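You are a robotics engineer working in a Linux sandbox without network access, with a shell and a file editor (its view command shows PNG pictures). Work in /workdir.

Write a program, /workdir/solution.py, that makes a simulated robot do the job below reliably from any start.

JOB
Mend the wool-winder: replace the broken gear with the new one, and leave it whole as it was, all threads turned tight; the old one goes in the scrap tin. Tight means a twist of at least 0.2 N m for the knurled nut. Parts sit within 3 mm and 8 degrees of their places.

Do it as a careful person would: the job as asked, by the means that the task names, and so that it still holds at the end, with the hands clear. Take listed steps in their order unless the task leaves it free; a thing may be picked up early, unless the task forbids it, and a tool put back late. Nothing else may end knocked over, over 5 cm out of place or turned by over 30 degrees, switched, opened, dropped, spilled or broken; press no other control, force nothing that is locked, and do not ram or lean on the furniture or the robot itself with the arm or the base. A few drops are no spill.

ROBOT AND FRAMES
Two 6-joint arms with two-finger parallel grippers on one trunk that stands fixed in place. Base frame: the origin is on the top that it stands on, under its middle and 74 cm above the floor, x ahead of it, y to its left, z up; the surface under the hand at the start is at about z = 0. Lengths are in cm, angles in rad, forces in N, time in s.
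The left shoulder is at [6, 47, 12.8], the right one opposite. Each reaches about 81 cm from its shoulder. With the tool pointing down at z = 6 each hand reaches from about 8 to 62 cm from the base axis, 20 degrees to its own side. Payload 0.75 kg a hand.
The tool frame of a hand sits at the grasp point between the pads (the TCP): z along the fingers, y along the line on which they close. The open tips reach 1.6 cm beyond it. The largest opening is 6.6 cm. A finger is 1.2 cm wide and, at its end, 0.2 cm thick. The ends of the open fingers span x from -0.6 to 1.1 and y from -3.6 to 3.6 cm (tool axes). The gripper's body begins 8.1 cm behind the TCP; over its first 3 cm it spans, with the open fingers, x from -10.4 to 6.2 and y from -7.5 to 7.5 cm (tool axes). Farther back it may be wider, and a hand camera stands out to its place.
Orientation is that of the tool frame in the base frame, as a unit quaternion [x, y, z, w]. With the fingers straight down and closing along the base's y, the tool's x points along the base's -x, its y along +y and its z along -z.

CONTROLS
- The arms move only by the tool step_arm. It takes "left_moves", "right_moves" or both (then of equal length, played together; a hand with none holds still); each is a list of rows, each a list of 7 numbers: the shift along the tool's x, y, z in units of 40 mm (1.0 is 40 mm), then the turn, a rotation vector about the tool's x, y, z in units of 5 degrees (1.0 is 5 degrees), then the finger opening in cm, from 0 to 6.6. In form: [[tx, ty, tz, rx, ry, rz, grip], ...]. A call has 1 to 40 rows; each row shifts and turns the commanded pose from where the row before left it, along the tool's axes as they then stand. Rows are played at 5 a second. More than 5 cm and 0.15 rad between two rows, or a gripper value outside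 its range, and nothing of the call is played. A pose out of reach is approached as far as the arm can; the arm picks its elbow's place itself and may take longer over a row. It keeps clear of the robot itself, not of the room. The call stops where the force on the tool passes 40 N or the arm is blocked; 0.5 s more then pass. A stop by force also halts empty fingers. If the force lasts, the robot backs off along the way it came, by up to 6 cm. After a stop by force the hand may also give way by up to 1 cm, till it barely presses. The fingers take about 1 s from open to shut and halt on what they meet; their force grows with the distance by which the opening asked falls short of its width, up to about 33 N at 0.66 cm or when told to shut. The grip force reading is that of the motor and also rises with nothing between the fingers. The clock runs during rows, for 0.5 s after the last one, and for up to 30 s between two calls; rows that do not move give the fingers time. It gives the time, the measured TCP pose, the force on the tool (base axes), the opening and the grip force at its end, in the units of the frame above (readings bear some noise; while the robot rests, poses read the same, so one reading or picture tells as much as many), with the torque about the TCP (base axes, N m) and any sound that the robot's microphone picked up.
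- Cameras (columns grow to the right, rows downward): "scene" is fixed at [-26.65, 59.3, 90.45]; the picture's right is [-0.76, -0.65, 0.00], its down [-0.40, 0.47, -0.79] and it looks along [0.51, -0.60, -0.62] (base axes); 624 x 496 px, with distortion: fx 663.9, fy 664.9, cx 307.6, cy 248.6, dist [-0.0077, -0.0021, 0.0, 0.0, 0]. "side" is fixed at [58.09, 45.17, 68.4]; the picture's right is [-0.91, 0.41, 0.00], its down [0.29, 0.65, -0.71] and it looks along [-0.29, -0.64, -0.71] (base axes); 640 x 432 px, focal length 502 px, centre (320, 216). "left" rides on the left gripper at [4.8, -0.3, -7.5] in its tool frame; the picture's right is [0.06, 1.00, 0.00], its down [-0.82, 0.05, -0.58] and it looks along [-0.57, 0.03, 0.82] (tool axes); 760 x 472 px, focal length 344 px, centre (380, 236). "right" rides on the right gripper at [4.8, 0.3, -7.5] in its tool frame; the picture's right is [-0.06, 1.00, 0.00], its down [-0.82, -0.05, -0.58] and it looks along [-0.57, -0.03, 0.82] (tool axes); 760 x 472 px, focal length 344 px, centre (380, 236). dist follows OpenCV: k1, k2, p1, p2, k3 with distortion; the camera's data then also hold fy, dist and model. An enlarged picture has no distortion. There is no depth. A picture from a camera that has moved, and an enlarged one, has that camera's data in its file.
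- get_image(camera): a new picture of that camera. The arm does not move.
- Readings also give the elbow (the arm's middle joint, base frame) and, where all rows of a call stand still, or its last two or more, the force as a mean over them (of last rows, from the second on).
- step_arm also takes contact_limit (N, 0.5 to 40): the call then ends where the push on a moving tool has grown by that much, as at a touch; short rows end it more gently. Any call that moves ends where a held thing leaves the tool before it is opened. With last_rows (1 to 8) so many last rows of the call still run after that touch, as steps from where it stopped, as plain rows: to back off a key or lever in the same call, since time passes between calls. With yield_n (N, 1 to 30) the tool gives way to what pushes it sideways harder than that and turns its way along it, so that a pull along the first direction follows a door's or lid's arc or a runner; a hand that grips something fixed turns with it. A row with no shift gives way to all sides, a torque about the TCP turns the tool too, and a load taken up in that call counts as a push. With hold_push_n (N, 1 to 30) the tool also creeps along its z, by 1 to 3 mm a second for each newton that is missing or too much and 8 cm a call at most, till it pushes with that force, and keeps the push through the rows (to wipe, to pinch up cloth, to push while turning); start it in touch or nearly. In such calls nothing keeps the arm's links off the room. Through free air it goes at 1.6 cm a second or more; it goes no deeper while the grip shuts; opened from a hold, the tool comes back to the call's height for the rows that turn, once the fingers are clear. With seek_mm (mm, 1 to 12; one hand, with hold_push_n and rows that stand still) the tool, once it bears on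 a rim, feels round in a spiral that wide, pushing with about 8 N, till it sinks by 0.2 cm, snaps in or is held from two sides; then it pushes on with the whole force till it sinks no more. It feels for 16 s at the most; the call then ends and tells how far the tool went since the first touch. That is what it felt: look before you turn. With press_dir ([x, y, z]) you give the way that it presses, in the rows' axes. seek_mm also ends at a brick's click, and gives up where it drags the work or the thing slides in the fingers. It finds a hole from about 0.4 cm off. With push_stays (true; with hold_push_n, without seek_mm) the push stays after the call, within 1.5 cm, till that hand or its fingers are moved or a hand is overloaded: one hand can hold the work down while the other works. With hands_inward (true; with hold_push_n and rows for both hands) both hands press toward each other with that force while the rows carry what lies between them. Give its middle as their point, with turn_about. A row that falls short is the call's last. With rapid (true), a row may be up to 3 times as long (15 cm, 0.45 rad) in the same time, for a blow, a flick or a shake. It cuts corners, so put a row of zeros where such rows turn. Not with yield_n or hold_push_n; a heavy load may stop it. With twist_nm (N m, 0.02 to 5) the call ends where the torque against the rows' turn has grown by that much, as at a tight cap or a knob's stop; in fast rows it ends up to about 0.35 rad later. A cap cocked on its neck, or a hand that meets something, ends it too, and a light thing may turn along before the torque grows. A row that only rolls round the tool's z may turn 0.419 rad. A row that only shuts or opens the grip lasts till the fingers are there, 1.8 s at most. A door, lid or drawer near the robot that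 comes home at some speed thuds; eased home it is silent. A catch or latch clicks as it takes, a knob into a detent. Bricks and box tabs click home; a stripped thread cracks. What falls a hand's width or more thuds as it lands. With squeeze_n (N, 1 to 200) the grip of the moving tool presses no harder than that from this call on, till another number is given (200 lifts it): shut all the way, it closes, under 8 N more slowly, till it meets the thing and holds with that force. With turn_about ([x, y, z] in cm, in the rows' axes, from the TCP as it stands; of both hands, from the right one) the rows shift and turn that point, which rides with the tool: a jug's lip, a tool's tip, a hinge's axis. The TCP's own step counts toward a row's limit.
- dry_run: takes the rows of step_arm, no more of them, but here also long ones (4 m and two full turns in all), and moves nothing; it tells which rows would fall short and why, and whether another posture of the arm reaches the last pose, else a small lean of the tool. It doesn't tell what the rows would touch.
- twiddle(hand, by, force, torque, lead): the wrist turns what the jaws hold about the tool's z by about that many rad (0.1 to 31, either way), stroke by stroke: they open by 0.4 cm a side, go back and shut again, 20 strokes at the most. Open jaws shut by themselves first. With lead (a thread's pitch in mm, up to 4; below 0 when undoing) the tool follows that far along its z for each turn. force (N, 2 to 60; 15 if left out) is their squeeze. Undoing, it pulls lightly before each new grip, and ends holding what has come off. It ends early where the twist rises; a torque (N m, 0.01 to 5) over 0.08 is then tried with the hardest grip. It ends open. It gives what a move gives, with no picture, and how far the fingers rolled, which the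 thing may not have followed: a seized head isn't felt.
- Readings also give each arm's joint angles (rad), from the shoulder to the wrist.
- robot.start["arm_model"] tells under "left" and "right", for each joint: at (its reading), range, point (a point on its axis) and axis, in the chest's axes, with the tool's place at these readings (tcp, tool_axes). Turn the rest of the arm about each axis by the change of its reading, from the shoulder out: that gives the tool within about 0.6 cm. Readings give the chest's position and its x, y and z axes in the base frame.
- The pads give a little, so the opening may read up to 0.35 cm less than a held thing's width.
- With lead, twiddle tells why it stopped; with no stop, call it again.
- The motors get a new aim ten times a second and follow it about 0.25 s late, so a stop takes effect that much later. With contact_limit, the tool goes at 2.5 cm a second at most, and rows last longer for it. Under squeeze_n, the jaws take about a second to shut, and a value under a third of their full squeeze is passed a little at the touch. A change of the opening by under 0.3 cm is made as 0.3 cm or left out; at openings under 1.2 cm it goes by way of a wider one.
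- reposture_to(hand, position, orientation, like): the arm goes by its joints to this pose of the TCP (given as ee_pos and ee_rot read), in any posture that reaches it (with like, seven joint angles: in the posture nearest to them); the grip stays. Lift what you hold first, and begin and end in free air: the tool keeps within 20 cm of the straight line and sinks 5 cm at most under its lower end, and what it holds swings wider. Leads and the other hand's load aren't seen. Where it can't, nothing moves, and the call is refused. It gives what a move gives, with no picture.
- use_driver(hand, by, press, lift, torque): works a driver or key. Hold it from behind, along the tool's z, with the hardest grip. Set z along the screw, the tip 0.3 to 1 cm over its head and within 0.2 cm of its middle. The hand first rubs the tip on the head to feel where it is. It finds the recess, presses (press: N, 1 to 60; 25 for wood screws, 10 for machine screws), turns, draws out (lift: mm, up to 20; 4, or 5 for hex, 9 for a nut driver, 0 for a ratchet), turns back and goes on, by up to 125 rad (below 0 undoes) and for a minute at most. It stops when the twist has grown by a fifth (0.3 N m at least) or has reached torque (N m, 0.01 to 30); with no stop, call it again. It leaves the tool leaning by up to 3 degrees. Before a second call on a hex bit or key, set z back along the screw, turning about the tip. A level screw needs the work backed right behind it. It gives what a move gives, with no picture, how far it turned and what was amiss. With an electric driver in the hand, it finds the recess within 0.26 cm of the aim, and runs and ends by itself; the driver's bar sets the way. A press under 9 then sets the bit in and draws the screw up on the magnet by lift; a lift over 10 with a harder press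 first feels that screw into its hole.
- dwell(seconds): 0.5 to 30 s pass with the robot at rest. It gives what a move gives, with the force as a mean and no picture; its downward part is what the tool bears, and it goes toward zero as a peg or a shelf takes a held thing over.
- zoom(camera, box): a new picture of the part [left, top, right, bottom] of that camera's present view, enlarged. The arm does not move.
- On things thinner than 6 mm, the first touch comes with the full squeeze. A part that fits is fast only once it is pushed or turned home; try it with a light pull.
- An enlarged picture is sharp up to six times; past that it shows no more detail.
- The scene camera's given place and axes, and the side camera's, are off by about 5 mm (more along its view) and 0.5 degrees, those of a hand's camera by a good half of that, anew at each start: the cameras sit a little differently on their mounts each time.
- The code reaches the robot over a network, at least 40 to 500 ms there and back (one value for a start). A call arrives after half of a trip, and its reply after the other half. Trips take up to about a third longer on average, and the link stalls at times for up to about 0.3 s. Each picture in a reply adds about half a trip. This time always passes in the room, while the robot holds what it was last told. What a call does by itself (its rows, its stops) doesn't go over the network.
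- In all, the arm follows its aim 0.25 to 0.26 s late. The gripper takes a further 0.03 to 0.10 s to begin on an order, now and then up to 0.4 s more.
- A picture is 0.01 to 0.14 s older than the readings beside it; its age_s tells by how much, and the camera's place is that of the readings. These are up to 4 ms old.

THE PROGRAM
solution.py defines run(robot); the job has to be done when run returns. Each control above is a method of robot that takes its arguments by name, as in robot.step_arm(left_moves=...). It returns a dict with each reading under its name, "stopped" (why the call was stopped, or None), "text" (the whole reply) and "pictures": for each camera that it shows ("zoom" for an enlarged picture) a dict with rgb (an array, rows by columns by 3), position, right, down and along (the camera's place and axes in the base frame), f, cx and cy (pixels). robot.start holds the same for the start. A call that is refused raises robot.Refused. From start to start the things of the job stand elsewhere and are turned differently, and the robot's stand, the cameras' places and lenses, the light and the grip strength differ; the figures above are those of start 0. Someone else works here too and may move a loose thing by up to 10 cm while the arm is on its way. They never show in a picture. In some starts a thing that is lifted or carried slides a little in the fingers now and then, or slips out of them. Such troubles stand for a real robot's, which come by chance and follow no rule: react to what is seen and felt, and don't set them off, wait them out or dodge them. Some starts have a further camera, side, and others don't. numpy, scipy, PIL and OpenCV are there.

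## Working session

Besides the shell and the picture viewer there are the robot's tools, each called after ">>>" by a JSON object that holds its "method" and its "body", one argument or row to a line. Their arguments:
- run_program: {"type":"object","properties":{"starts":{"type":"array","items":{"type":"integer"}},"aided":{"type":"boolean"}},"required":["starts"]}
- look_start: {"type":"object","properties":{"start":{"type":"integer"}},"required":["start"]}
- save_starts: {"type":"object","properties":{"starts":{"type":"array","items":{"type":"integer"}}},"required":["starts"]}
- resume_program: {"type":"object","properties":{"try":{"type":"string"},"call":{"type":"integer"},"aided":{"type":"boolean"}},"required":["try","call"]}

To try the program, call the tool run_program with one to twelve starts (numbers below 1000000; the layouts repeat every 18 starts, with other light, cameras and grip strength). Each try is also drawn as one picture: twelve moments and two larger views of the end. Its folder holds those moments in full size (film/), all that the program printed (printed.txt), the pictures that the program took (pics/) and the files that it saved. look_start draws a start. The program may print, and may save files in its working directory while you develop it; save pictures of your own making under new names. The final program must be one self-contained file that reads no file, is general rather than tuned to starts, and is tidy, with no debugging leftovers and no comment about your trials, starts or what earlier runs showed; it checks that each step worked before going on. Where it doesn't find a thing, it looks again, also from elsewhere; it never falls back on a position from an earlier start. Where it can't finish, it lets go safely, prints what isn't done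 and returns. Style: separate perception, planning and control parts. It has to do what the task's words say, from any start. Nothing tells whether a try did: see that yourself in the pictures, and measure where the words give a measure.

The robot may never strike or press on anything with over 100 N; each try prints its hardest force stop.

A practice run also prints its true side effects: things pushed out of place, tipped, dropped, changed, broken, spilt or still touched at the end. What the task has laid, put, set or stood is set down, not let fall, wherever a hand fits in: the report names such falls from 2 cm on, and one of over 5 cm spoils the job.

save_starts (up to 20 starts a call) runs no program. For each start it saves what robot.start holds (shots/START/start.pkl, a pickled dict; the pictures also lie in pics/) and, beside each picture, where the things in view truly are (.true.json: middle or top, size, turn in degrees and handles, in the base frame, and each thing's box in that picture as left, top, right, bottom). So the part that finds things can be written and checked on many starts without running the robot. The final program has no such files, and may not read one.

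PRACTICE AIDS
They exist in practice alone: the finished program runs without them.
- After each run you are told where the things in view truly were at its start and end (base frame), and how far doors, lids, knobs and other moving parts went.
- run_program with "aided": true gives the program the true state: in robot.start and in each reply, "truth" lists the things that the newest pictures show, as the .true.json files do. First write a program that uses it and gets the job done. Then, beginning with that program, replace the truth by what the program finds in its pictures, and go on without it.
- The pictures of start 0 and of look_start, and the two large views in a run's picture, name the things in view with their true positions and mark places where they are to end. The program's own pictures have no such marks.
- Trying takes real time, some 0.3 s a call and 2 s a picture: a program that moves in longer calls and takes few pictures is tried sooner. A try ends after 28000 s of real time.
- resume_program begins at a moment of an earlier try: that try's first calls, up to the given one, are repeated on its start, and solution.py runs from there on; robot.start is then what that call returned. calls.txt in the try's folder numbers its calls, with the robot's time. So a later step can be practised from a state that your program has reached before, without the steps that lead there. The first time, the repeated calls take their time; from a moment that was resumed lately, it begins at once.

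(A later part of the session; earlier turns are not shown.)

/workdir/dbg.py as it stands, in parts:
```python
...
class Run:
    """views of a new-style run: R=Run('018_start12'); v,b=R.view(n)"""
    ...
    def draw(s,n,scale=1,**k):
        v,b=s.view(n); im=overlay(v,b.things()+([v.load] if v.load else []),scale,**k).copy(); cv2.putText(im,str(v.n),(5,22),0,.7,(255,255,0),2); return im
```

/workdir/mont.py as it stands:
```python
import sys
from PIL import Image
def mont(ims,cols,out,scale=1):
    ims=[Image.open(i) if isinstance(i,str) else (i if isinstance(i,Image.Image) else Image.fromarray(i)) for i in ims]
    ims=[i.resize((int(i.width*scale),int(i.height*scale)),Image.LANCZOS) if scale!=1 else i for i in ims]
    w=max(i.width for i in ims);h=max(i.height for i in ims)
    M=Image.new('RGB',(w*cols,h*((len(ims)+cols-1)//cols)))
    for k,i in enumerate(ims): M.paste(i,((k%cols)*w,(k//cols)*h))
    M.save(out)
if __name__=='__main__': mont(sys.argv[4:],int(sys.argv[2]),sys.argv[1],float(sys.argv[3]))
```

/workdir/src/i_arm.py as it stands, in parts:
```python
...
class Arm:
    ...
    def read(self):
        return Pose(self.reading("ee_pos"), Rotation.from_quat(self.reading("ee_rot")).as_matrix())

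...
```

```bash
cd /workdir && grep -av "   load\|settle" runs/020_start3/log.txt | cut -c1-200 | head -120
```

```text
#401 STEP ('broken gear', 'tin')
#401  take broken gear from seat left pitch 0 -> tin [41.53 24.15  1.3 ]
#402    travel l [26.09 19.86  7.41] top 9.0 miss [ 0.18 -0.15  0.42] t 523.9
#403    fix l [0.90/435] [0.15 0.8  0.04] [0.41 1.36 8.93]  base [26.15 19.1 ] -85.3 
#403    on_seat broken gear True [0.81/62] h 0.08 est-true [ 0.02 -0.1   0.08] true_in_W [-1.1   0.09  3.3 ] yaw -11/11 tilt 0/0
#405    fix l [0.88/398] [0.12 0.81 0.07] [0.34 1.39 9.16]   
#405    on_seat broken gear True [0.83/64] h 0.08 est-true [ 0.02 -0.1   0.07] true_in_W [-1.1   0.09  3.3 ] yaw -11/11 tilt 0/0
#409    slide l -1.76 True 4 moved [ 0.13 -0.12 -1.74] push 2 F [-2.9  3.7  1.7] gap 6.59
#410    grip 0.0 4.76 18.8 [ 1.2 -0.8  2.3]
#417    slide l 5.94 True 7 moved [ 0.19 -0.23  6.15] push 0 F [ 1.  -1.7 -6.1] gap 4.76
#418  put broken gear tin
#419    travel l [41.84 24.18 11.98] top 12.0 miss [-0.08 -0.31  0.83] t 540.3
#420    locate tin True [0.99/67] [41.41 23.9   0.74] est-true [-0.16  0.18 -0.16] true_in_W [-3.36 15.42  2.3 ] yaw -4/-4 tilt 0/0
#421    travel l [41.73 23.93  6.03] top 12.8 miss [ 0.34 -0.45  1.38] t 542.0
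#436    slide l -4.17 False 11 moved [ 0.29 -0.23 -2.74] push 4 F [-7.9  5.2 11.1] gap 4.76
#436   release
#438    grip 5.75 5.73 0.1 [-3.4  2.1 -0.7]
#439    slide l 1.70 True 1 moved [ 0.3  -0.28  1.87] push 0 F [ 0.3  0.8 -7. ] gap 5.73
#440    locate broken gear True [0.90/78] [41.58 23.64  1.43] est-true [-0.12  0.05  0.13] true_in_W [-3.14 15.71  1.9 ] yaw 41/63 tilt 0/0
#440 == checkpoint ('broken gear', 'tin') time 557.7 cpu 2
#440 STEP ('new gear', 'seat')
#440  take new gear from board left pitch 23 -> seat [26.06 20.16  2.7 ]
#441    travel l [ 31.17 -11.72   5.95] top 11.7 miss [-0.26  0.18  0.4 ] t 562.4
#442    locate new gear True [0.83/72 0.84/73] [ 31.53 -11.47   1.03] est-true [-0.12 -0.06  0.14] true_in_W [31.04  2.89  1.5 ] yaw -12/-57 tilt 0/0
#445    locate new gear True [0.83/72 0.89/77] [ 31.47 -11.52   1.02] est-true [-0.08 -0.12  0.13] true_in_W [31.04  2.89  1.5 ] yaw -13/-57 tilt 0/0
#447    slide l -1.73 True 2 moved [-0.05 -0.09 -1.76] push 0 F [  4.9 -12.3  10.2] gap 6.55
#448    grip 0.0 5.26 17.9 [-3.9 13.5  2.1]
#450    slide l 1.62 True 2 moved [-0.11 -0.19  1.74] push 0 F [-6.5 15.9 -2.8] gap 5.26
#451  put new gear seat
#452    travel l [26.07 20.2  11.4 ] top 12.0 miss [ 0.11 -0.18  0.21] t 575.1
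#453    fix l [0.84/98 0.92/97] [-0.41  0.4  -0.07] [-0.28  1.61  7.88] est-true [ 0.14 -0.39  0.06] true_in_W [-0.71 -0.04 10.  ] yaw -24/-69 tilt 3/2  
#453    mesh 0.0 |0.00| [('w', -85.0), ('l', -85.0), ('s', -85.0)]
#456    fix l [0.76/129 0.90/162] [-0.2   0.84  0.03] [-0.35  2.69  8.3 ] est-true [-0.27 -0.16  0.13] true_in_W [-1.16  0.5   9.2 ] yaw -22/-67 tilt 2/3  
#456    mesh 0.0 |0.00| [('w', -85.0), ('l', -85.0), ('s', -85.0)]
#458    fix l [0.95/166] [-0.14  0.85  0.02] [-0.39  2.83  8.33] est-true [-0.17 -0.2   0.12] true_in_W [-0.88  0.27  9.  ] yaw -23/-68 tilt 1/2  
#458    mesh 0.0 |0.00| [('w', -85.0), ('l', -85.0), ('s', -85.0)]
#459    fix l [0.99/170] [-0.11  0.85  0.02] [-0.41  2.94  8.3 ] est-true [-0.27 -0.17  0.12] true_in_W [-0.78  0.26  9.  ] yaw -23/-68 tilt 1/2  
#459    mesh 0.0 |0.00| [('w', -85.0), ('l', -85.0), ('s', -85.0)]
#463    fix l [0.86/220] [ 0.04  0.71 -0.02] [-0.4   3.47  8.22] est-true [-0.02 -0.06  0.06] true_in_W [-0.89  0.17  5.7 ] yaw -23/-68 tilt 1/1  
#463    mesh -10.8 |0.18| [('w', -85.0), ('l', -85.0), ('s', -85.0)]
#470    fix l [0.82/211 0.91/231] [0.04 0.69 0.  ] [-0.08  4.05  8.11] est-true [-0.07  0.01  0.1 ] true_in_W [-1.   -0.02  5.7 ] yaw -33/-78 tilt 0/0  
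#470    mesh -11.0 |0.29| [('w', -85.0), ('l', -85.0), ('s', -85.0)]
#472    slide l -0.78 True 2 moved [ 0.03  0.05 -0.7 ] push 0 F [-3.6  2.9  3.3] gap 5.26
#473    fix l [0.90/233] [0.07 0.72 0.05] [-0.07  4.01  8.15] est-true [-0.12  0.05  0.11] true_in_W [-1.   -0.02  5.  ] yaw -34/-79 tilt 1/1  
#473    mesh -11.0 |0.36| [('w', -85.0), ('l', -85.0), ('s', -85.0)]
#482    slide l -2.63 False 9 moved [ 0.   -0.1  -1.89] push 4 F [-7.6  8.8 12.2] gap 5.26
#483    fix l [0.84/234 0.85/235] [0.07 0.7  0.01] [-0.12  4.14  8.09] est-true [-0.1   0.04  0.07] true_in_W [-1.   -0.02  3.3 ] yaw -33/-78 tilt 0/0  
#483    mesh 11.2 |0.80| [('w', -85.0), ('l', -85.0), ('s', -85.0)]
#483   release
#485    grip 6.55 6.55 0.1 [-2.   2.6 -2.3]
#486    slide l 1.70 True 1 moved [ 0.12 -0.05  1.86] push 0 F [-0.3 -1.  -8.7] gap 6.55
#487    fix l [0.88/340] [ 0.01  0.67 -0.01] [-0.23  4.15  8.12]   
#487    on_seat new gear True [0.75/58 0.75/58 0.27/21 0.13/11 0.17/15] h 0.08 est-true [-0.07  0.04  0.07] true_in_W [-1.   -0.02  3.3 ] yaw -33/-79 tilt 0/0
#487 == checkpoint ('new gear', 'seat') time 601.9 cpu 4
#487 STEP ('bridge', 'seat')
#487  take bridge from board left pitch 0 -> seat [26.16 19.    4.2 ]
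#488    travel l [31.93 -0.38  5.31] top 9.5 miss [-0.16  0.03  0.69] t 606.6
#489    locate bridge True [0.81/237] [31.3  -0.58  0.73] est-true [ 0.25 -0.5  -0.16] true_in_W [19.79  4.01  1.3 ] yaw 85/85 tilt 1/0
#491    locate bridge True [0.86/256] [31.44 -0.52  0.68] est-true [ 0.2  -0.34 -0.21] true_in_W [19.79  4.01  1.3 ] yaw 85/85 tilt 3/0
#498    locate bridge True [1.00/295] [31.41 -0.55  0.83] est-true [ 0.23 -0.37 -0.06] true_in_W [19.79  4.01  1.3 ] yaw 85/85 tilt 3/0
#500    slide l -1.30 True 2 moved [-0.06 -0.05 -1.39] push 0 F [ 4.8 -9.9  8.3] gap 4.91
#501    grip 0.0 3.16 32.4 [-5.1 10.   1.4]
#505       push l 5.5 [ 0.04 -0.18  0.32] [ 5.5 -8.5 -3.6]
#506       push l 4.308230428286288 [ 0.02 -0.16  0.23] [-2.   5.9 -6.1]
#506    slide l 1.62 True 5 moved [ 0.01 -0.24  1.6 ] push 4 F [-2.   5.9 -6.1] gap 3.16
#507  put bridge seat
#508    travel l [26.18 18.8  11.71] top 11.7 miss [ 0.03 -0.22 -0.17] t 627.1
#509    fix l [0.90/96] [0.65 0.81 0.02] [-0.26  3.77  9.08] est-true [ 0.05  0.47 -0.  ] true_in_W [ 0.12  0.19 10.3 ] yaw -0/0 tilt 1/3  
#512    fix l [0.88/86] [0.57 0.82 0.08] [-0.19  3.82  9.06] est-true [-0.    0.35 -0.01] true_in_W [ 0.07 -0.41  8.8 ] yaw 0/0 tilt 0/2  
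#513    fix l [0.87/85] [0.57 0.81 0.08] [-0.18  3.81  9.06] est-true [0.   0.35 0.08] true_in_W [ 0.07 -0.41  8.7 ] yaw 0/0 tilt 0/2  
#516    fix l [0.77/81 0.80/84] [0.51 0.8  0.06] [-0.16  3.84  9.05] est-true [0.06 0.3  0.05] true_in_W [ 0.08 -0.31  7.2 ] yaw 0/0 tilt 0/2  
#519    slide l -0.62 False 3 moved [ 0.05 -0.06 -0.14] push 4 F [-2.   1.2 10.9] gap 3.16
#520    fix l [0.78/84 0.77/83] [0.51 0.78 0.07] [-0.13  3.85  9.06] est-true [0.04 0.34 0.01] true_in_W [ 0.17 -0.32  7.1 ] yaw 0/0 tilt 0/2  
#521    slide l 0.47 True 1 moved [-0.02  0.    0.47] push 0 F [ 4.5 -5.7 -3. ] gap 3.16
#522    fix l [0.86/83] [0.5  0.78 0.06] [-0.14  3.84  9.1 ] est-true [-0.    0.32  0.05] true_in_W [ 0.17 -0.32  7.5 ] yaw 0/0 tilt 1/2  
#526    fix l [0.81/83 0.81/83] [0.53 0.78 0.06] [-0.16  3.82  9.08] est-true [0.01 0.3  0.02] true_in_W [ 0.08 -0.31  7.3 ] yaw -0/-1 tilt 0/2  
#530    slide l -0.70 False 4 moved [ 0.15 -0.03 -0.29] push 4 F [ 1.4 -1.9  9.7] gap 3.16
#531    fix l [0.79/84 0.79/84] [0.51 0.77 0.05] [-0.14  3.83  9.08] est-true [0.06 0.34 0.04] true_in_W [ 0.08 -0.21  7.  ] yaw -0/-1 tilt 1/3  
#532    slide l 0.53 True 1 moved [-0.04  0.08  0.45] push 0 F [ 3.9 -6.  -5. ] gap 3.16
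#533    fix l [0.86/84] [0.54 0.76 0.03] [-0.18  3.81  9.13] est-true [ 0.07  0.33 -0.02] true_in_W [-0.02 -0.2   7.5 ] yaw -0/-1 tilt 2/3  
#539    fix l [0.86/85] [0.54 0.75 0.03] [-0.19  3.81  9.1 ] est-true [0.13 0.37 0.02] true_in_W [-0.02 -0.2   7.4 ] yaw -0/-1 tilt 1/2  
#541    slide l -0.80 True 2 moved [-0.06  0.11 -0.74] push 0 F [ 2.5 -3.8  3.1] gap 3.16
#542    fix l [0.75/83 0.76/86] [0.53 0.77 0.08] [-0.13  3.81  9.08] est-true [0.11 0.29 0.01] true_in_W [-0.12 -0.19  6.7 ] yaw -0/-1 tilt 0/2  
#546    slide l -2.91 False 4 moved [ 0.02 -0.02 -0.19] push 4 F [-1.   1.4 11.7] gap 3.16
#547    fix l [0.73/85 0.76/90] [0.5  0.76 0.07] [-0.15  3.81  9.08] est-true [0.02 0.29 0.04] true_in_W [-0.02 -0.2   6.5 ] yaw -0/-1 tilt 0/2  
#548    wiggle (0.3, 0.02) [-0.01 -0.    0.  ] [ 0.2  1.  13. ]
#550       push l -6.4 [-0.   -0.   -0.01] [-2.3  1.2 12.5]
#550    slide l -2.72 False 2 moved [-0.   -0.   -0.01] push 6 F [-2.3  1.2 12.5] gap 3.16
#551    fix l [0.76/90 0.76/93] [0.53 0.8  0.15] [-0.    3.8   8.92] est-true [-0.01  0.33  0.12] true_in_W [-0.02 -0.2   6.5 ] yaw -0/-1 tilt 0/3  
#552    wiggle (0.5, 0.02) [ 0.   -0.02 -0.01] [-1.2  1.  13.8]
#553       push l -6.4 [0. 0. 0.] [ 1.4 -2.1 15.9]
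#554       push l -8.0 [0. 0. 0.] [-2.6  4.5 13.8]
#554    slide l -2.78 False 2 moved [0. 0. 0.] push 8 F [-2.6  4.5 13.8] gap 3.16
#555    fix l [0.77/91 0.77/91] [0.55 0.83 0.15] [0.05 3.79 8.89] est-true [0.01 0.33 0.12] true_in_W [-0.02 -0.2   6.5 ] yaw -0/-1 tilt 0/3  
#556    wiggle (0.7, 0.02) [-0.04 -0.05 -0.78] [  6.7 -10.    7.1]
#557       push l -8.0 [ 0.01  0.01 -0.04] [ 0.4 -2.2 16.5]
#558       push l -9.6 [0. 0. 0.] [-0.2 -1.6 19.4]
#558    slide l -2.01 False 2 moved [ 0.01  0.01 -0.04] push 10 F [-0.2 -1.6 19.4] gap 3.16
#559    fix l [0.69/87 0.74/93] [0.45 0.98 0.18] [-0.13  3.23  8.79] est-true [-0.18  0.26  0.09] true_in_W [ 0.08 -0.21  5.8 ] yaw -1/-1 tilt 5/6  
#563    slide l 1.68 True 4 moved [-0.08  0.05  1.65] push 0 F [-1.2 -0.3 -7.5] gap 3.16
#564    fix l [0.88/84] [0.5  0.98 0.14] [-0.14  3.2   8.78] est-true [-0.15  0.33  0.11] true_in_W [-0.02 -0.3   7.4 ] yaw -1/-1 tilt 5/6  
#568    fix l [0.78/83 0.75/80] [0.61 0.93 0.13] [-0.34  3.13  8.9 ] est-true [-0.12  0.43  0.05] true_in_W [ 0.17 -0.41  7.3 ] yaw 0/0 tilt 0/3  
#571    fix l [0.74/78 0.74/78] [0.58 0.94 0.12] [-0.29  3.13  8.93] est-true [-0.13  0.4   0.05] true_in_W [ 0.16 -0.51  7.3 ] yaw -0/0 tilt 1/3  
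#575    slide l -0.72 False 4 moved [ 0.12 -0.08 -0.26] push 4 F [-3.5  4.9 11.5] gap 3.16
#576    fix l [0.71/77 0.70/76] [0.58 0.95 0.13] [-0.34  3.11  8.93] est-true [-0.05  0.39  0.11] true_in_W [ 0.17 -0.41  7.  ] yaw 0/0 tilt 1/3  
#577    slide l 0.48 True 1 moved [-0.05  0.03  0.44] push 0 F [ 1.3 -4.4 -6.3] gap 3.16
#578    fix l [0.80/78 0.82/83] [0.61 0.94 0.13] [-0.38  3.09  8.93] est-true [-0.09  0.38  0.02] true_in_W [ 0.17 -0.41  7.5 ] yaw 0/0 tilt 1/3  
#585    fix l [0.79/77 0.81/82] [0.59 0.94 0.13] [-0.39  3.1   8.95] est-true [-0.05  0.4   0.02] true_in_W [ 0.17 -0.41  7.4 ] yaw 0/0 tilt 1/3  
#589    slide l -0.78 False 4 moved [ 0.18 -0.11 -0.3 ] push 4 F [-4.3  6.6  8.4] gap 3.16
#590    fix l [0.71/79 0.77/89] [0.59 0.95 0.11] [-0.5   3.02  8.94] est-true [-0.66  0.39  0.09] true_in_W [ 0.38 -0.23  7.  ] yaw 0/0 tilt 1/3 base [26.21 18.57] -85.2 
#593    slide l 0.49 True 3 moved [-0.02 -0.02  0.6 ] push 2 F [ 3.1 -7.1 -4. ] gap 3.16
#594    fix l [0.84/86 0.85/87] [0.61 0.94 0.11] [-0.53  3.01  8.94] est-true [-0.61  0.43  0.07] true_in_W [ 0.37 -0.33  7.6 ] yaw 0/0 tilt 1/4  
#597    fix l [0.79/81 0.79/81] [0.61 0.97 0.12] [-0.49  2.99  8.94] est-true [-0.61  0.41  0.09] true_in_W [ 0.57 -0.35  7.3 ] yaw -0/0 tilt 0/3  
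#601    slide l -0.76 False 4 moved [ 0.11 -0.09 -0.17] push 4 F [-1.4  3.1 10.5] gap 3.16
#602    fix l [0.74/81 0.73/80] [0.61 0.97 0.13] [-0.49  2.99  8.91] est-true [-0.63  0.39  0.1 ] true_in_W [ 0.68 -0.26  7.1 ] yaw -0/0 tilt 0/3  
#603    slide l 0.35 True 1 moved [ 0.   -0.01  0.27] push 0 F [ 2.4 -6.1 -5.3] gap 3.16
#604    fix l [0.83/81 0.83/81] [0.61 0.96 0.11] [-0.53  2.99  8.91] est-true [-0.59  0.36  0.08] true_in_W [ 0.68 -0.26  7.4 ] yaw -0/0 tilt 0/3  
#607    fix l [0.72/76 0.72/72] [0.61 0.98 0.12] [-0.46  2.97  8.92] est-true [-0.64  0.36  0.1 ] true_in_W [ 0.76 -0.46  7.2 ] yaw -0/0 tilt 0/3  
#610    slide l -0.65 False 3 moved [ 0.04 -0.03 -0.07] push 4 F [-2.3  4.6 10.1] gap 3.16
#611    fix l [0.73/78 0.67/69] [0.6  0.98 0.17] [-0.43  2.98  8.94] est-true [-0.49  0.38  0.04] true_in_W [ 0.66 -0.46  7.2 ] yaw 0/-0 tilt 0/3  
```

```bash
cd /workdir && cat > q.py <<'E'
exec(open('dbg.py').read())
R=Run('020_start3')
mont([R.draw(n,1,spacing=.25) for n in (453,470,487,509,516,559)],2,'v/a.png',1)
E
python3 q.py; ls runs/020_start3/pics | head -5
```

```text
446_left.json
446_left.png
449_left.json
449_left.png
451_left.json
```

View /workdir/v/a.png

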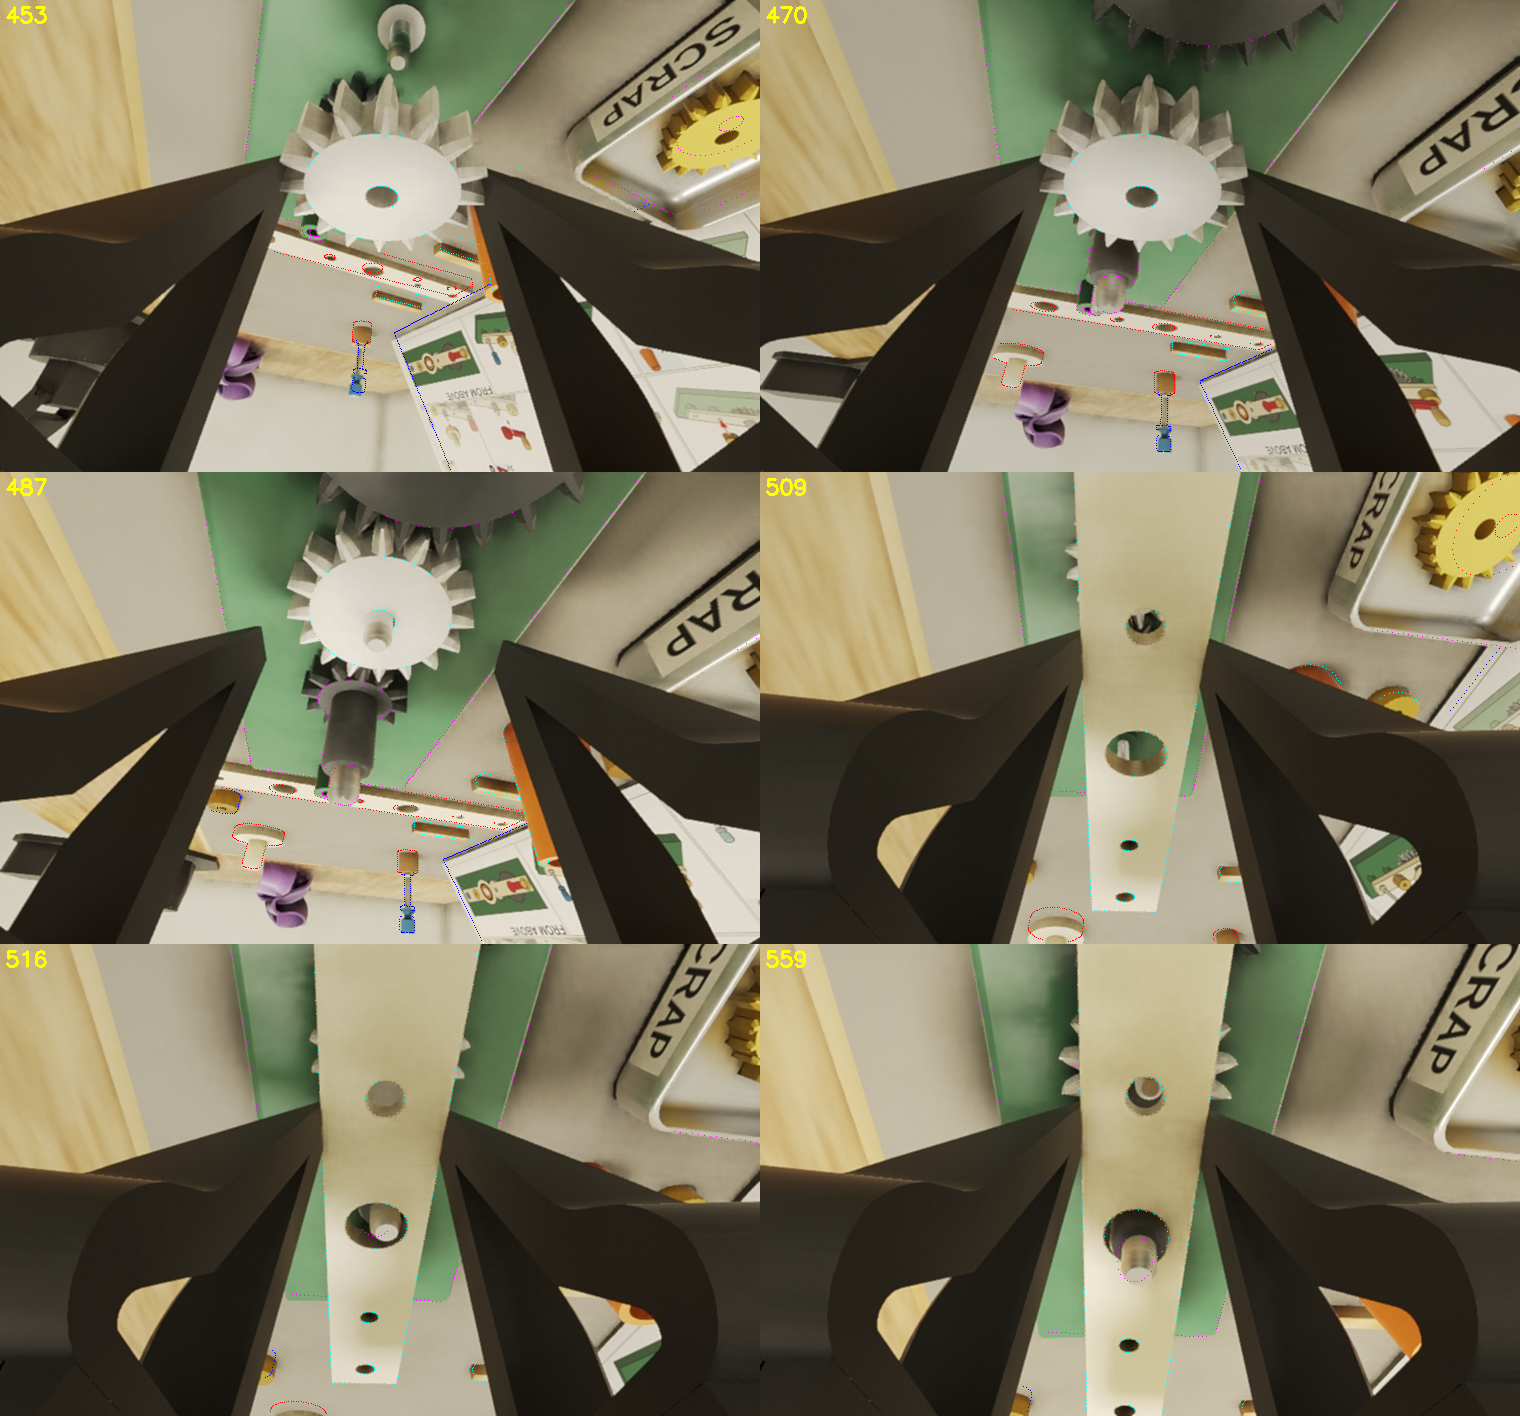

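```bash
cd /workdir && wc -l src/*.py dev/*.py && cat build.sh && cat src/a_geom.py src/b_model.py
```

```text
   216 src/a_geom.py
   115 src/b_model.py
   266 src/c_view.py
    52 src/d_fingers.py
   226 src/e_bench.py
   106 src/g_chain.py
   294 src/h_plan.py
   248 src/i_arm.py
   265 src/j_skills.py
   128 src/z_job.py
    24 dev/e1.py
   121 dev/e2.py
    12 dev/e3.py
    92 dev/ex.py
   118 dev/hooks.py
     1 dev/t.py
  2284 total
#!/bin/bash
cd /workdir
if [ -n "$1" ]; then cat src/[a-z]_*.py dev/hooks.py "$1" > solution.py; else cat src/[a-z]_*.py > solution.py; fi
python3 -m py_compile solution.py
import copy
import functools
import itertools

import cv2
import numpy as np
from scipy.spatial import cKDTree
from scipy.spatial.transform import Rotation

# ======================================================================================
# Geometry: rigid frames and simple convex solids (lengths in cm, angles in rad)
# ======================================================================================

UP = np.array([0.0, 0.0, 1.0])


def unit(v):
    v = np.asarray(v, float)
    return v / np.maximum(np.linalg.norm(v, axis=-1, keepdims=True), 1e-12)


def rot(vector):
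    return cv2.Rodrigues(np.array(vector, float))[0]


def rot_z(angle):
    return rot([0.0, 0.0, angle])


def rotvec(matrix):
    return Rotation.from_matrix(matrix).as_rotvec()


def wrap(angle, period=2 * np.pi):
    return (angle + period / 2) % period - period / 2


def circle(count):
    return np.arange(count) * 2 * np.pi / count


class Pose:
    """A rigid frame: x_outer = R @ x_inner + p."""

    def __init__(self, p=(0.0, 0.0, 0.0), R=None):
        self.p = np.array(p, float)
        self.R = np.eye(3) if R is None else np.array(R, float)

    def __matmul__(self, other):
        return Pose(self.R @ other.p + self.p, self.R @ other.R)

    def __call__(self, points):
        return np.asarray(points, float) @ self.R.T + self.p

    def inv(self):
        return Pose(-self.R.T @ self.p, self.R.T)

    def shifted(self, shift):
        return Pose(self.p + shift, self.R)

    def turned(self, vector, pivot):
        turn = rot(vector)
        return Pose(pivot + turn @ (self.p - pivot), turn @ self.R)

    @property
    def yaw(self):
        return np.arctan2(self.R[1, 0] - self.R[0, 1], self.R[0, 0] + self.R[1, 1])

    @property
    def lean(self):
        return np.arccos(np.clip(self.R[2, 2], -1, 1))


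def flat(x, y, z, yaw=0.0):
    return Pose([x, y, z], rot_z(yaw))


def rim_outline(eye, core, tangent, face_a, face_b, radius):
    """Where an edge between two faces, rounded by radius, forms the outline seen from eye."""
    sight = core - eye
    keep = np.sum(face_a * sight, 1) * np.sum(face_b * sight, 1) < 0
    out = unit(np.cross(tangent, sight))
    out *= np.sign(np.sum(out * (face_a + face_b), 1))[:, None]
    return (core + radius * out)[keep], out[keep]


class Round:
    """An upright cylinder or cone. Solids without colour or edges hide things, but their outline is not used."""

    def __init__(self, colour, z0, z1, r0, r1=None, at=(0.0, 0.0), bevel=0.0, edges=True):
        self.colour, self.z0, self.z1, self.bevel, self.edges = colour, z0, z1, bevel, edges
        self.r0, self.r1 = r0, r0 if r1 is None else r1
        self.at = np.array([at[0], at[1], 0.0])
        self.slope = (self.r1 - self.r0) / (z1 - z0)

    def outline(self, eye, spacing):
        count = int(np.clip(2 * np.pi * max(self.r0, self.r1) / spacing, 24, 120))
        angle = circle(count)
        radial = np.c_[np.cos(angle), np.sin(angle), 0 * angle]
        tangent, side = np.cross(UP, radial), unit(radial - self.slope * UP)
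        found = []
        for z, r, way in ((self.z0, self.r0, -1), (self.z1, self.r1, 1)):
            core = self.at + (r - self.bevel) * radial + (z - way * self.bevel) * UP
            found.append(rim_outline(eye, core, tangent, side, 0 * side + way * UP, self.bevel))
        offset = eye - self.at
        ratio = (self.r0 + self.slope * (eye[2] - self.z0)) / max(np.hypot(*offset[:2]), 1e-6)
        heights = np.arange(self.z0 + spacing / 2 + self.bevel, self.z1 - self.bevel, spacing)
        if abs(ratio) < 1 and len(heights):
            for way in (-1, 1):
                a = np.arctan2(offset[1], offset[0]) + way * np.arccos(ratio)
                radial = np.array([np.cos(a), np.sin(a), 0.0])
                radii = self.r0 + self.slope * (heights - self.z0)
                points = self.at + np.outer(radii, radial) + np.outer(heights, UP)
                found.append((points, 0 * points + unit(radial - self.slope * UP)))
        return [np.vstack(part) for part in zip(*found)]

    def hit(self, eye, rays):
        """Distance along each ray to this solid, or infinity."""
        o = eye - self.at
        r_eye, r_ray = self.r0 + self.slope * (o[2] - self.z0), self.slope * rays[:, 2]
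        a = rays[:, 0] ** 2 + rays[:, 1] ** 2 - r_ray ** 2
        b = rays[:, :2] @ o[:2] - r_eye * r_ray
        root = b * b - a * (o[:2] @ o[:2] - r_eye ** 2)
        with np.errstate(all="ignore"):
            t = (-b - np.sqrt(root)) / a
            z = o[2] + t * rays[:, 2]
            best = np.where((z >= self.z0) & (z <= self.z1) & (t > 0), t, np.inf)
            for z, r in ((self.z0, self.r0), (self.z1, self.r1)):
                t = (z - o[2]) / rays[:, 2]
                inside = np.hypot(o[0] + t * rays[:, 0], o[1] + t * rays[:, 1]) <= r
                best = np.where(inside & (t > 0), np.minimum(best, t), best)
        return best

    def distance(self, points):
        x, y, z = (points - self.at).T
        out = np.hypot(x, y) - self.r0 - self.slope * (np.clip(z, self.z0, self.z1) - self.z0)
        beyond = np.maximum(self.z0 - z, z - self.z1)
        return np.hypot(np.maximum(out, 0), np.maximum(beyond, 0)) + np.minimum(np.maximum(out, beyond), 0)

    def skin(self):
        angle, z = np.meshgrid(circle(12), np.linspace(self.z0, self.z1, int(self.z1 - self.z0) + 2))
        r = self.r0 + self.slope * (z - self.z0)
        return self.at + np.stack([r * np.cos(angle), r * np.sin(angle), z], -1).reshape(-1, 3)


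class Spot(Round):
    """A level disc on top of another solid, such as the mouth of a hole."""

    def __init__(self, colour, z, r, at=(0.0, 0.0), edges=True):
        super().__init__(colour, z, z + 0.004, r, at=at, edges=edges)


class Block:
    """A box along the axes of its body."""

    def __init__(self, colour, low, high, bevel=0.0, edges=True):
        self.colour, self.bevel, self.edges = colour, bevel, edges
        self.low, self.high = np.array(low, float), np.array(high, float)

    def outline(self, eye, spacing):
        axes, ends = np.eye(3), (self.low + self.bevel, self.high - self.bevel)
        found = []
        for along in range(3):
            i, j = (along + 1) % 3, (along + 2) % 3
            steps = np.arange(ends[0][along] + spacing / 2, ends[1][along], spacing)
            for end_i in (0, 1):
                for end_j in (0, 1):
                    core = np.outer(steps, axes[along]) + ends[end_i][i] * axes[i] + ends[end_j][j] * axes[j]
                    found.append(rim_outline(eye, core, 0 * core + axes[along], 0 * core + (2 * end_i - 1) * axes[i],
                                             0 * core + (2 * end_j - 1) * axes[j], self.bevel))
        return [np.vstack(part) for part in zip(*found)]

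    def hit(self, eye, rays):
        with np.errstate(all="ignore"):
            a, b = (self.low - eye) / rays, (self.high - eye) / rays
        enter, leave = np.minimum(a, b).max(1), np.maximum(a, b).min(1)
        return np.where((enter <= leave) & (enter > 0), enter, np.inf)

    def distance(self, points):
        out = np.maximum(self.low - points, points - self.high)
        return np.linalg.norm(np.maximum(out, 0), axis=1) + np.minimum(out.max(1), 0)

    def skin(self):
        steps = [np.linspace(a, b, int((b - a) / 1.5) + 2) for a, b in zip(self.low, self.high)]
        points = np.stack(np.meshgrid(*steps), -1).reshape(-1, 3)
        return points[self.distance(points) > -1e-6]


class Body:
    """Solids that move together."""

    def __init__(self, solids, pose=None):
        self.solids, self.pose = list(solids), pose or Pose()
        self.bulk = [solid for solid in self.solids if not isinstance(solid, Spot)]
        self.points = np.vstack([solid.skin() for solid in self.bulk])
        self.middle = (self.points.min(0) + self.points.max(0)) / 2
        self.radius = np.linalg.norm(self.points - self.middle, axis=1).max()

    def at(self, pose):
        twin = copy.copy(self)
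        twin.pose = pose
        return twin

    def skin(self):
        return self.pose(self.points)

    def distance(self, points):
        local = self.pose.inv()(points)
        return np.min([solid.distance(local) for solid in self.bulk], 0)

    def nearest(self, points, limit):
        """The least distance of any of the points, or limit if that is less."""
        points = points[np.linalg.norm(points - self.pose(self.middle), axis=1) < self.radius + limit]
        return min(limit, self.distance(points).min()) if len(points) else limit


# ======================================================================================
# The things on the bench. The winder's frame has x along its base towards the yarn
# guide and z up from the table; each part's frame is at the foot of its own axis.
# ======================================================================================

BOARD_Z, BASE_TOP, GEAR_Z, GEAR_TOP, BRIDGE_TOP, HUB_TOP = 0.9, 2.5, 2.7, 3.9, 5.0, 6.7
NUT_X, LARGE_X, IDLER_X, SMALL_X, GUIDE_X, BRIDGE_X = (-12.0, 8.11), -7.11, -1.06, 3.19, 12.31, 0.1
NUT_FREE = 0.57          # how far above its seat a nut rests when it is off the thread
TIN_AT, TIN_FLOOR, HOLDER_AT = (-22.5, 0.5), 0.4, (19.5, 1.0)


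class Teeth:
    """The ring of teeth round a gear's top face."""

    def __init__(self, count, x, z):
        self.count, self.centre = count, np.array([x, 0.0, z])
        self.root, self.tip = 0.15 * count - 0.39, 0.15 * count + 0.25
        self.pitch = 2 * np.pi / count

    def solids(self, colour):
        x, _, z = self.centre
        return [Round("any", z - 1.2, z - 0.01, self.tip, at=(x, 0), edges=False), Spot(colour, z, self.root, (x, 0))]


IDLER_TEETH, LARGE_TEETH, SMALL_TEETH = Teeth(16, 0, 1.2), Teeth(24, LARGE_X, GEAR_TOP), Teeth(12, SMALL_X, GEAR_TOP)


def hub_solids(teeth):
    at = teeth.centre[:2]
    return [Round("slate", GEAR_TOP, 6.6, 0.89, at=at, bevel=0.2), Round("steel", 6.6, 7.85, 0.5, at=at, bevel=0.4)]


def base_solids():
    solids = [Block("green", (-14.5, -5.2, 1.5), (14.5, 5.2, BASE_TOP), bevel=0.45),
              Round("post", BASE_TOP, 4.2, 0.89, at=(GUIDE_X, 0)), Spot("hole", 4.2, 0.43, (GUIDE_X, 0)),
              Round("any", BASE_TOP, 4.9, 0.38, at=(IDLER_X, 0), edges=False)]
    for x in NUT_X:
        solids += [Round("post", BASE_TOP, 4.2, 0.79, at=(x, 0)), Round("steel", 4.2, 6.06, 0.3, at=(x, 0), bevel=0.1)]
    for teeth in (LARGE_TEETH, SMALL_TEETH):
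        solids += teeth.solids("slate") + hub_solids(teeth)
    return solids


def tin_solids():
    solids = [Block(None, (-5, -5, 0), (5, 5, TIN_FLOOR))]
    for way in (-1, 1):
        for order in (1, -1):
            for colour, half, z0, z1 in ((None, 5.0, 0.0, 2.7), ("steel", 3.9, 2.7, 2.8)):
                corners = np.sort([(way * 4.7, -half)[::order], (way * 5.0, half)[::order]], 0)
                solids.append(Block(colour, (*corners[0], z0), (*corners[1], z1)))
    return solids


BOARD = [Block("board", (-35.2, -25.2, BOARD_Z - 0.01), (35.2, 25.2, BOARD_Z)),
         Block("wood", (-36.0, -26.0, 0), (36.0, 26.0, BOARD_Z - 0.01), edges=False)]
RAILS = [Block("wood", (at - 0.5, -3.4, BOARD_Z), (at + 0.5, 2.6, BOARD_Z + 1)) for at in (-5, 7)]
LEAFLET = [Block("white", (-21.0, 0.0, -0.2), (21.0, 30.0, 0.0))]
LEAFLET_AT = Pose([0.0, 6.3, BOARD_Z], rot([1.08, 0.0, 0.0]))
HOLDER = [Round("wood", 0.0, 2.4, 1.3), Spot("hole", 2.4, 0.43)]
HOLDER_SEAT = 0.4


class Part(Body):
    """A part of the winder, with the measures for taking it and for putting it on its seat."""

    def __init__(self, name, solids, seat, entry, width, tips, top, clear=None, sides=24, pad=0.3, squeeze=200,
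                 fit="loose", teeth=None, grips=None, most_pitch=0.6):
        super().__init__(solids)
        self.name, self.fit, self.teeth = name, fit, teeth
        self.seat = Pose([seat[0], 0.0, seat[1]])
        self.entry = entry                # height above the seat at which it meets what it slides onto
        self.clear = clear or entry       # height above the seat at which it may move sideways
        self.rest = NUT_FREE if fit == "thread" else 0.0
        self.width, self.squeeze = width, squeeze
        self.tips, self.top = tips, top   # heights of the finger tips in the grip, and of what they pass on the way
        self.pad = pad                    # where its axis lies along the tool's x
        self.sides = sides                # the number of equal turns about its axis that leave it the same
        self.grips = grips or sides       # the number of turns at which the fingers can take it
        self.most_pitch = most_pitch      # how far the tool may then lean
        self.place = "seat"               # or "board", "hand", "holder", "tin", or None while it is lost


def make_parts():
    def gear(name, colour):
        return Part(name, IDLER_TEETH.solids(colour) + [Spot("hole", 1.205, 0.43)], (IDLER_X, GEAR_Z), entry=2.2,
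                    clear=5.2, width=5.25, tips=0.2, top=1.2, sides=16, squeeze=20, teeth=IDLER_TEETH,
                    most_pitch=0.4)

    def nut(name, x):
        return Part(name, [Round("brass", 0, 1.29, 1.3), Spot("hole", 1.29, 0.32)], (x, BRIDGE_TOP), entry=1.06,
                    width=2.5, tips=0.25, top=1.3, pad=0.0, fit="thread", most_pitch=0.0)

    holes = [(IDLER_X, 0.47), (GUIDE_X, 0.45), (LARGE_X, 0.97), (SMALL_X, 0.97)] + [(x, 0.38) for x in NUT_X]
    bridge = [Block("cream", (-13.6, -1.6, 0), (13.6, 1.6, 0.8))]
    bridge += [Spot("hole", 0.8, r, (x - BRIDGE_X, 0)) for x, r in holes]
    guide = [Round("steel", 0, 2.0, 0.39), Round("steel", 2.0, 2.32, 0.78), Round("steel", 2.32, 5.97, 0.39),
             Round("blue", 5.97, 6.3, 0.87), Round("blue", 6.3, 7.0, 0.6, edges=False),
             Round("blue", 7.0, 8.6, 0.86, bevel=0.2)]
    crank = [Round("red", 0, 2.0, 1.3, bevel=0.2), Block("red", (-5.17, -0.74, 0), (0, 0.74, 0.8), bevel=0.12),
             Round("wood", 0.8, 2.6, 0.6, 0.91, at=(-4.4, 0)), Round("wood", 2.2, 3.6, 0.91, at=(-4.4, 0), bevel=0.43)]
    parts = [
        Part("cone", [Round("orange", 0, 6.97, 2.105, 1.56), Spot("hole", 6.97, 1.16)], (SMALL_X, 7.7), entry=3.0,
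             width=3.55, tips=3.7, top=7.0, squeeze=15),
        Part("guide", guide, (GUIDE_X, 3.0), entry=2.0, width=1.65, tips=7.1, top=8.6),
        Part("turntable", [Round("cream", 0, 1.0, 2.9), Round("cream", 1.0, 4.0, 1.05, bevel=0.3)], (SMALL_X, HUB_TOP),
             entry=1.15, width=2.05, tips=1.6, top=4.0, grips=12, fit="push"),
        Part("crank", crank, (LARGE_X, HUB_TOP), entry=1.15, width=2.5, tips=0.25, top=2.0, sides=1, grips=12,
             fit="push"),
        nut("crank's nut", NUT_X[0]), nut("guide's nut", NUT_X[1]),
        Part("bridge", bridge, (BRIDGE_X, 4.2), entry=2.5, clear=3.7, width=3.15, tips=0.1, top=0.8, sides=1,
             grips=2, most_pitch=0.4),
        gear("broken gear", "yellow"), gear("new gear", "white")]
    return {part.name: part for part in parts}
```

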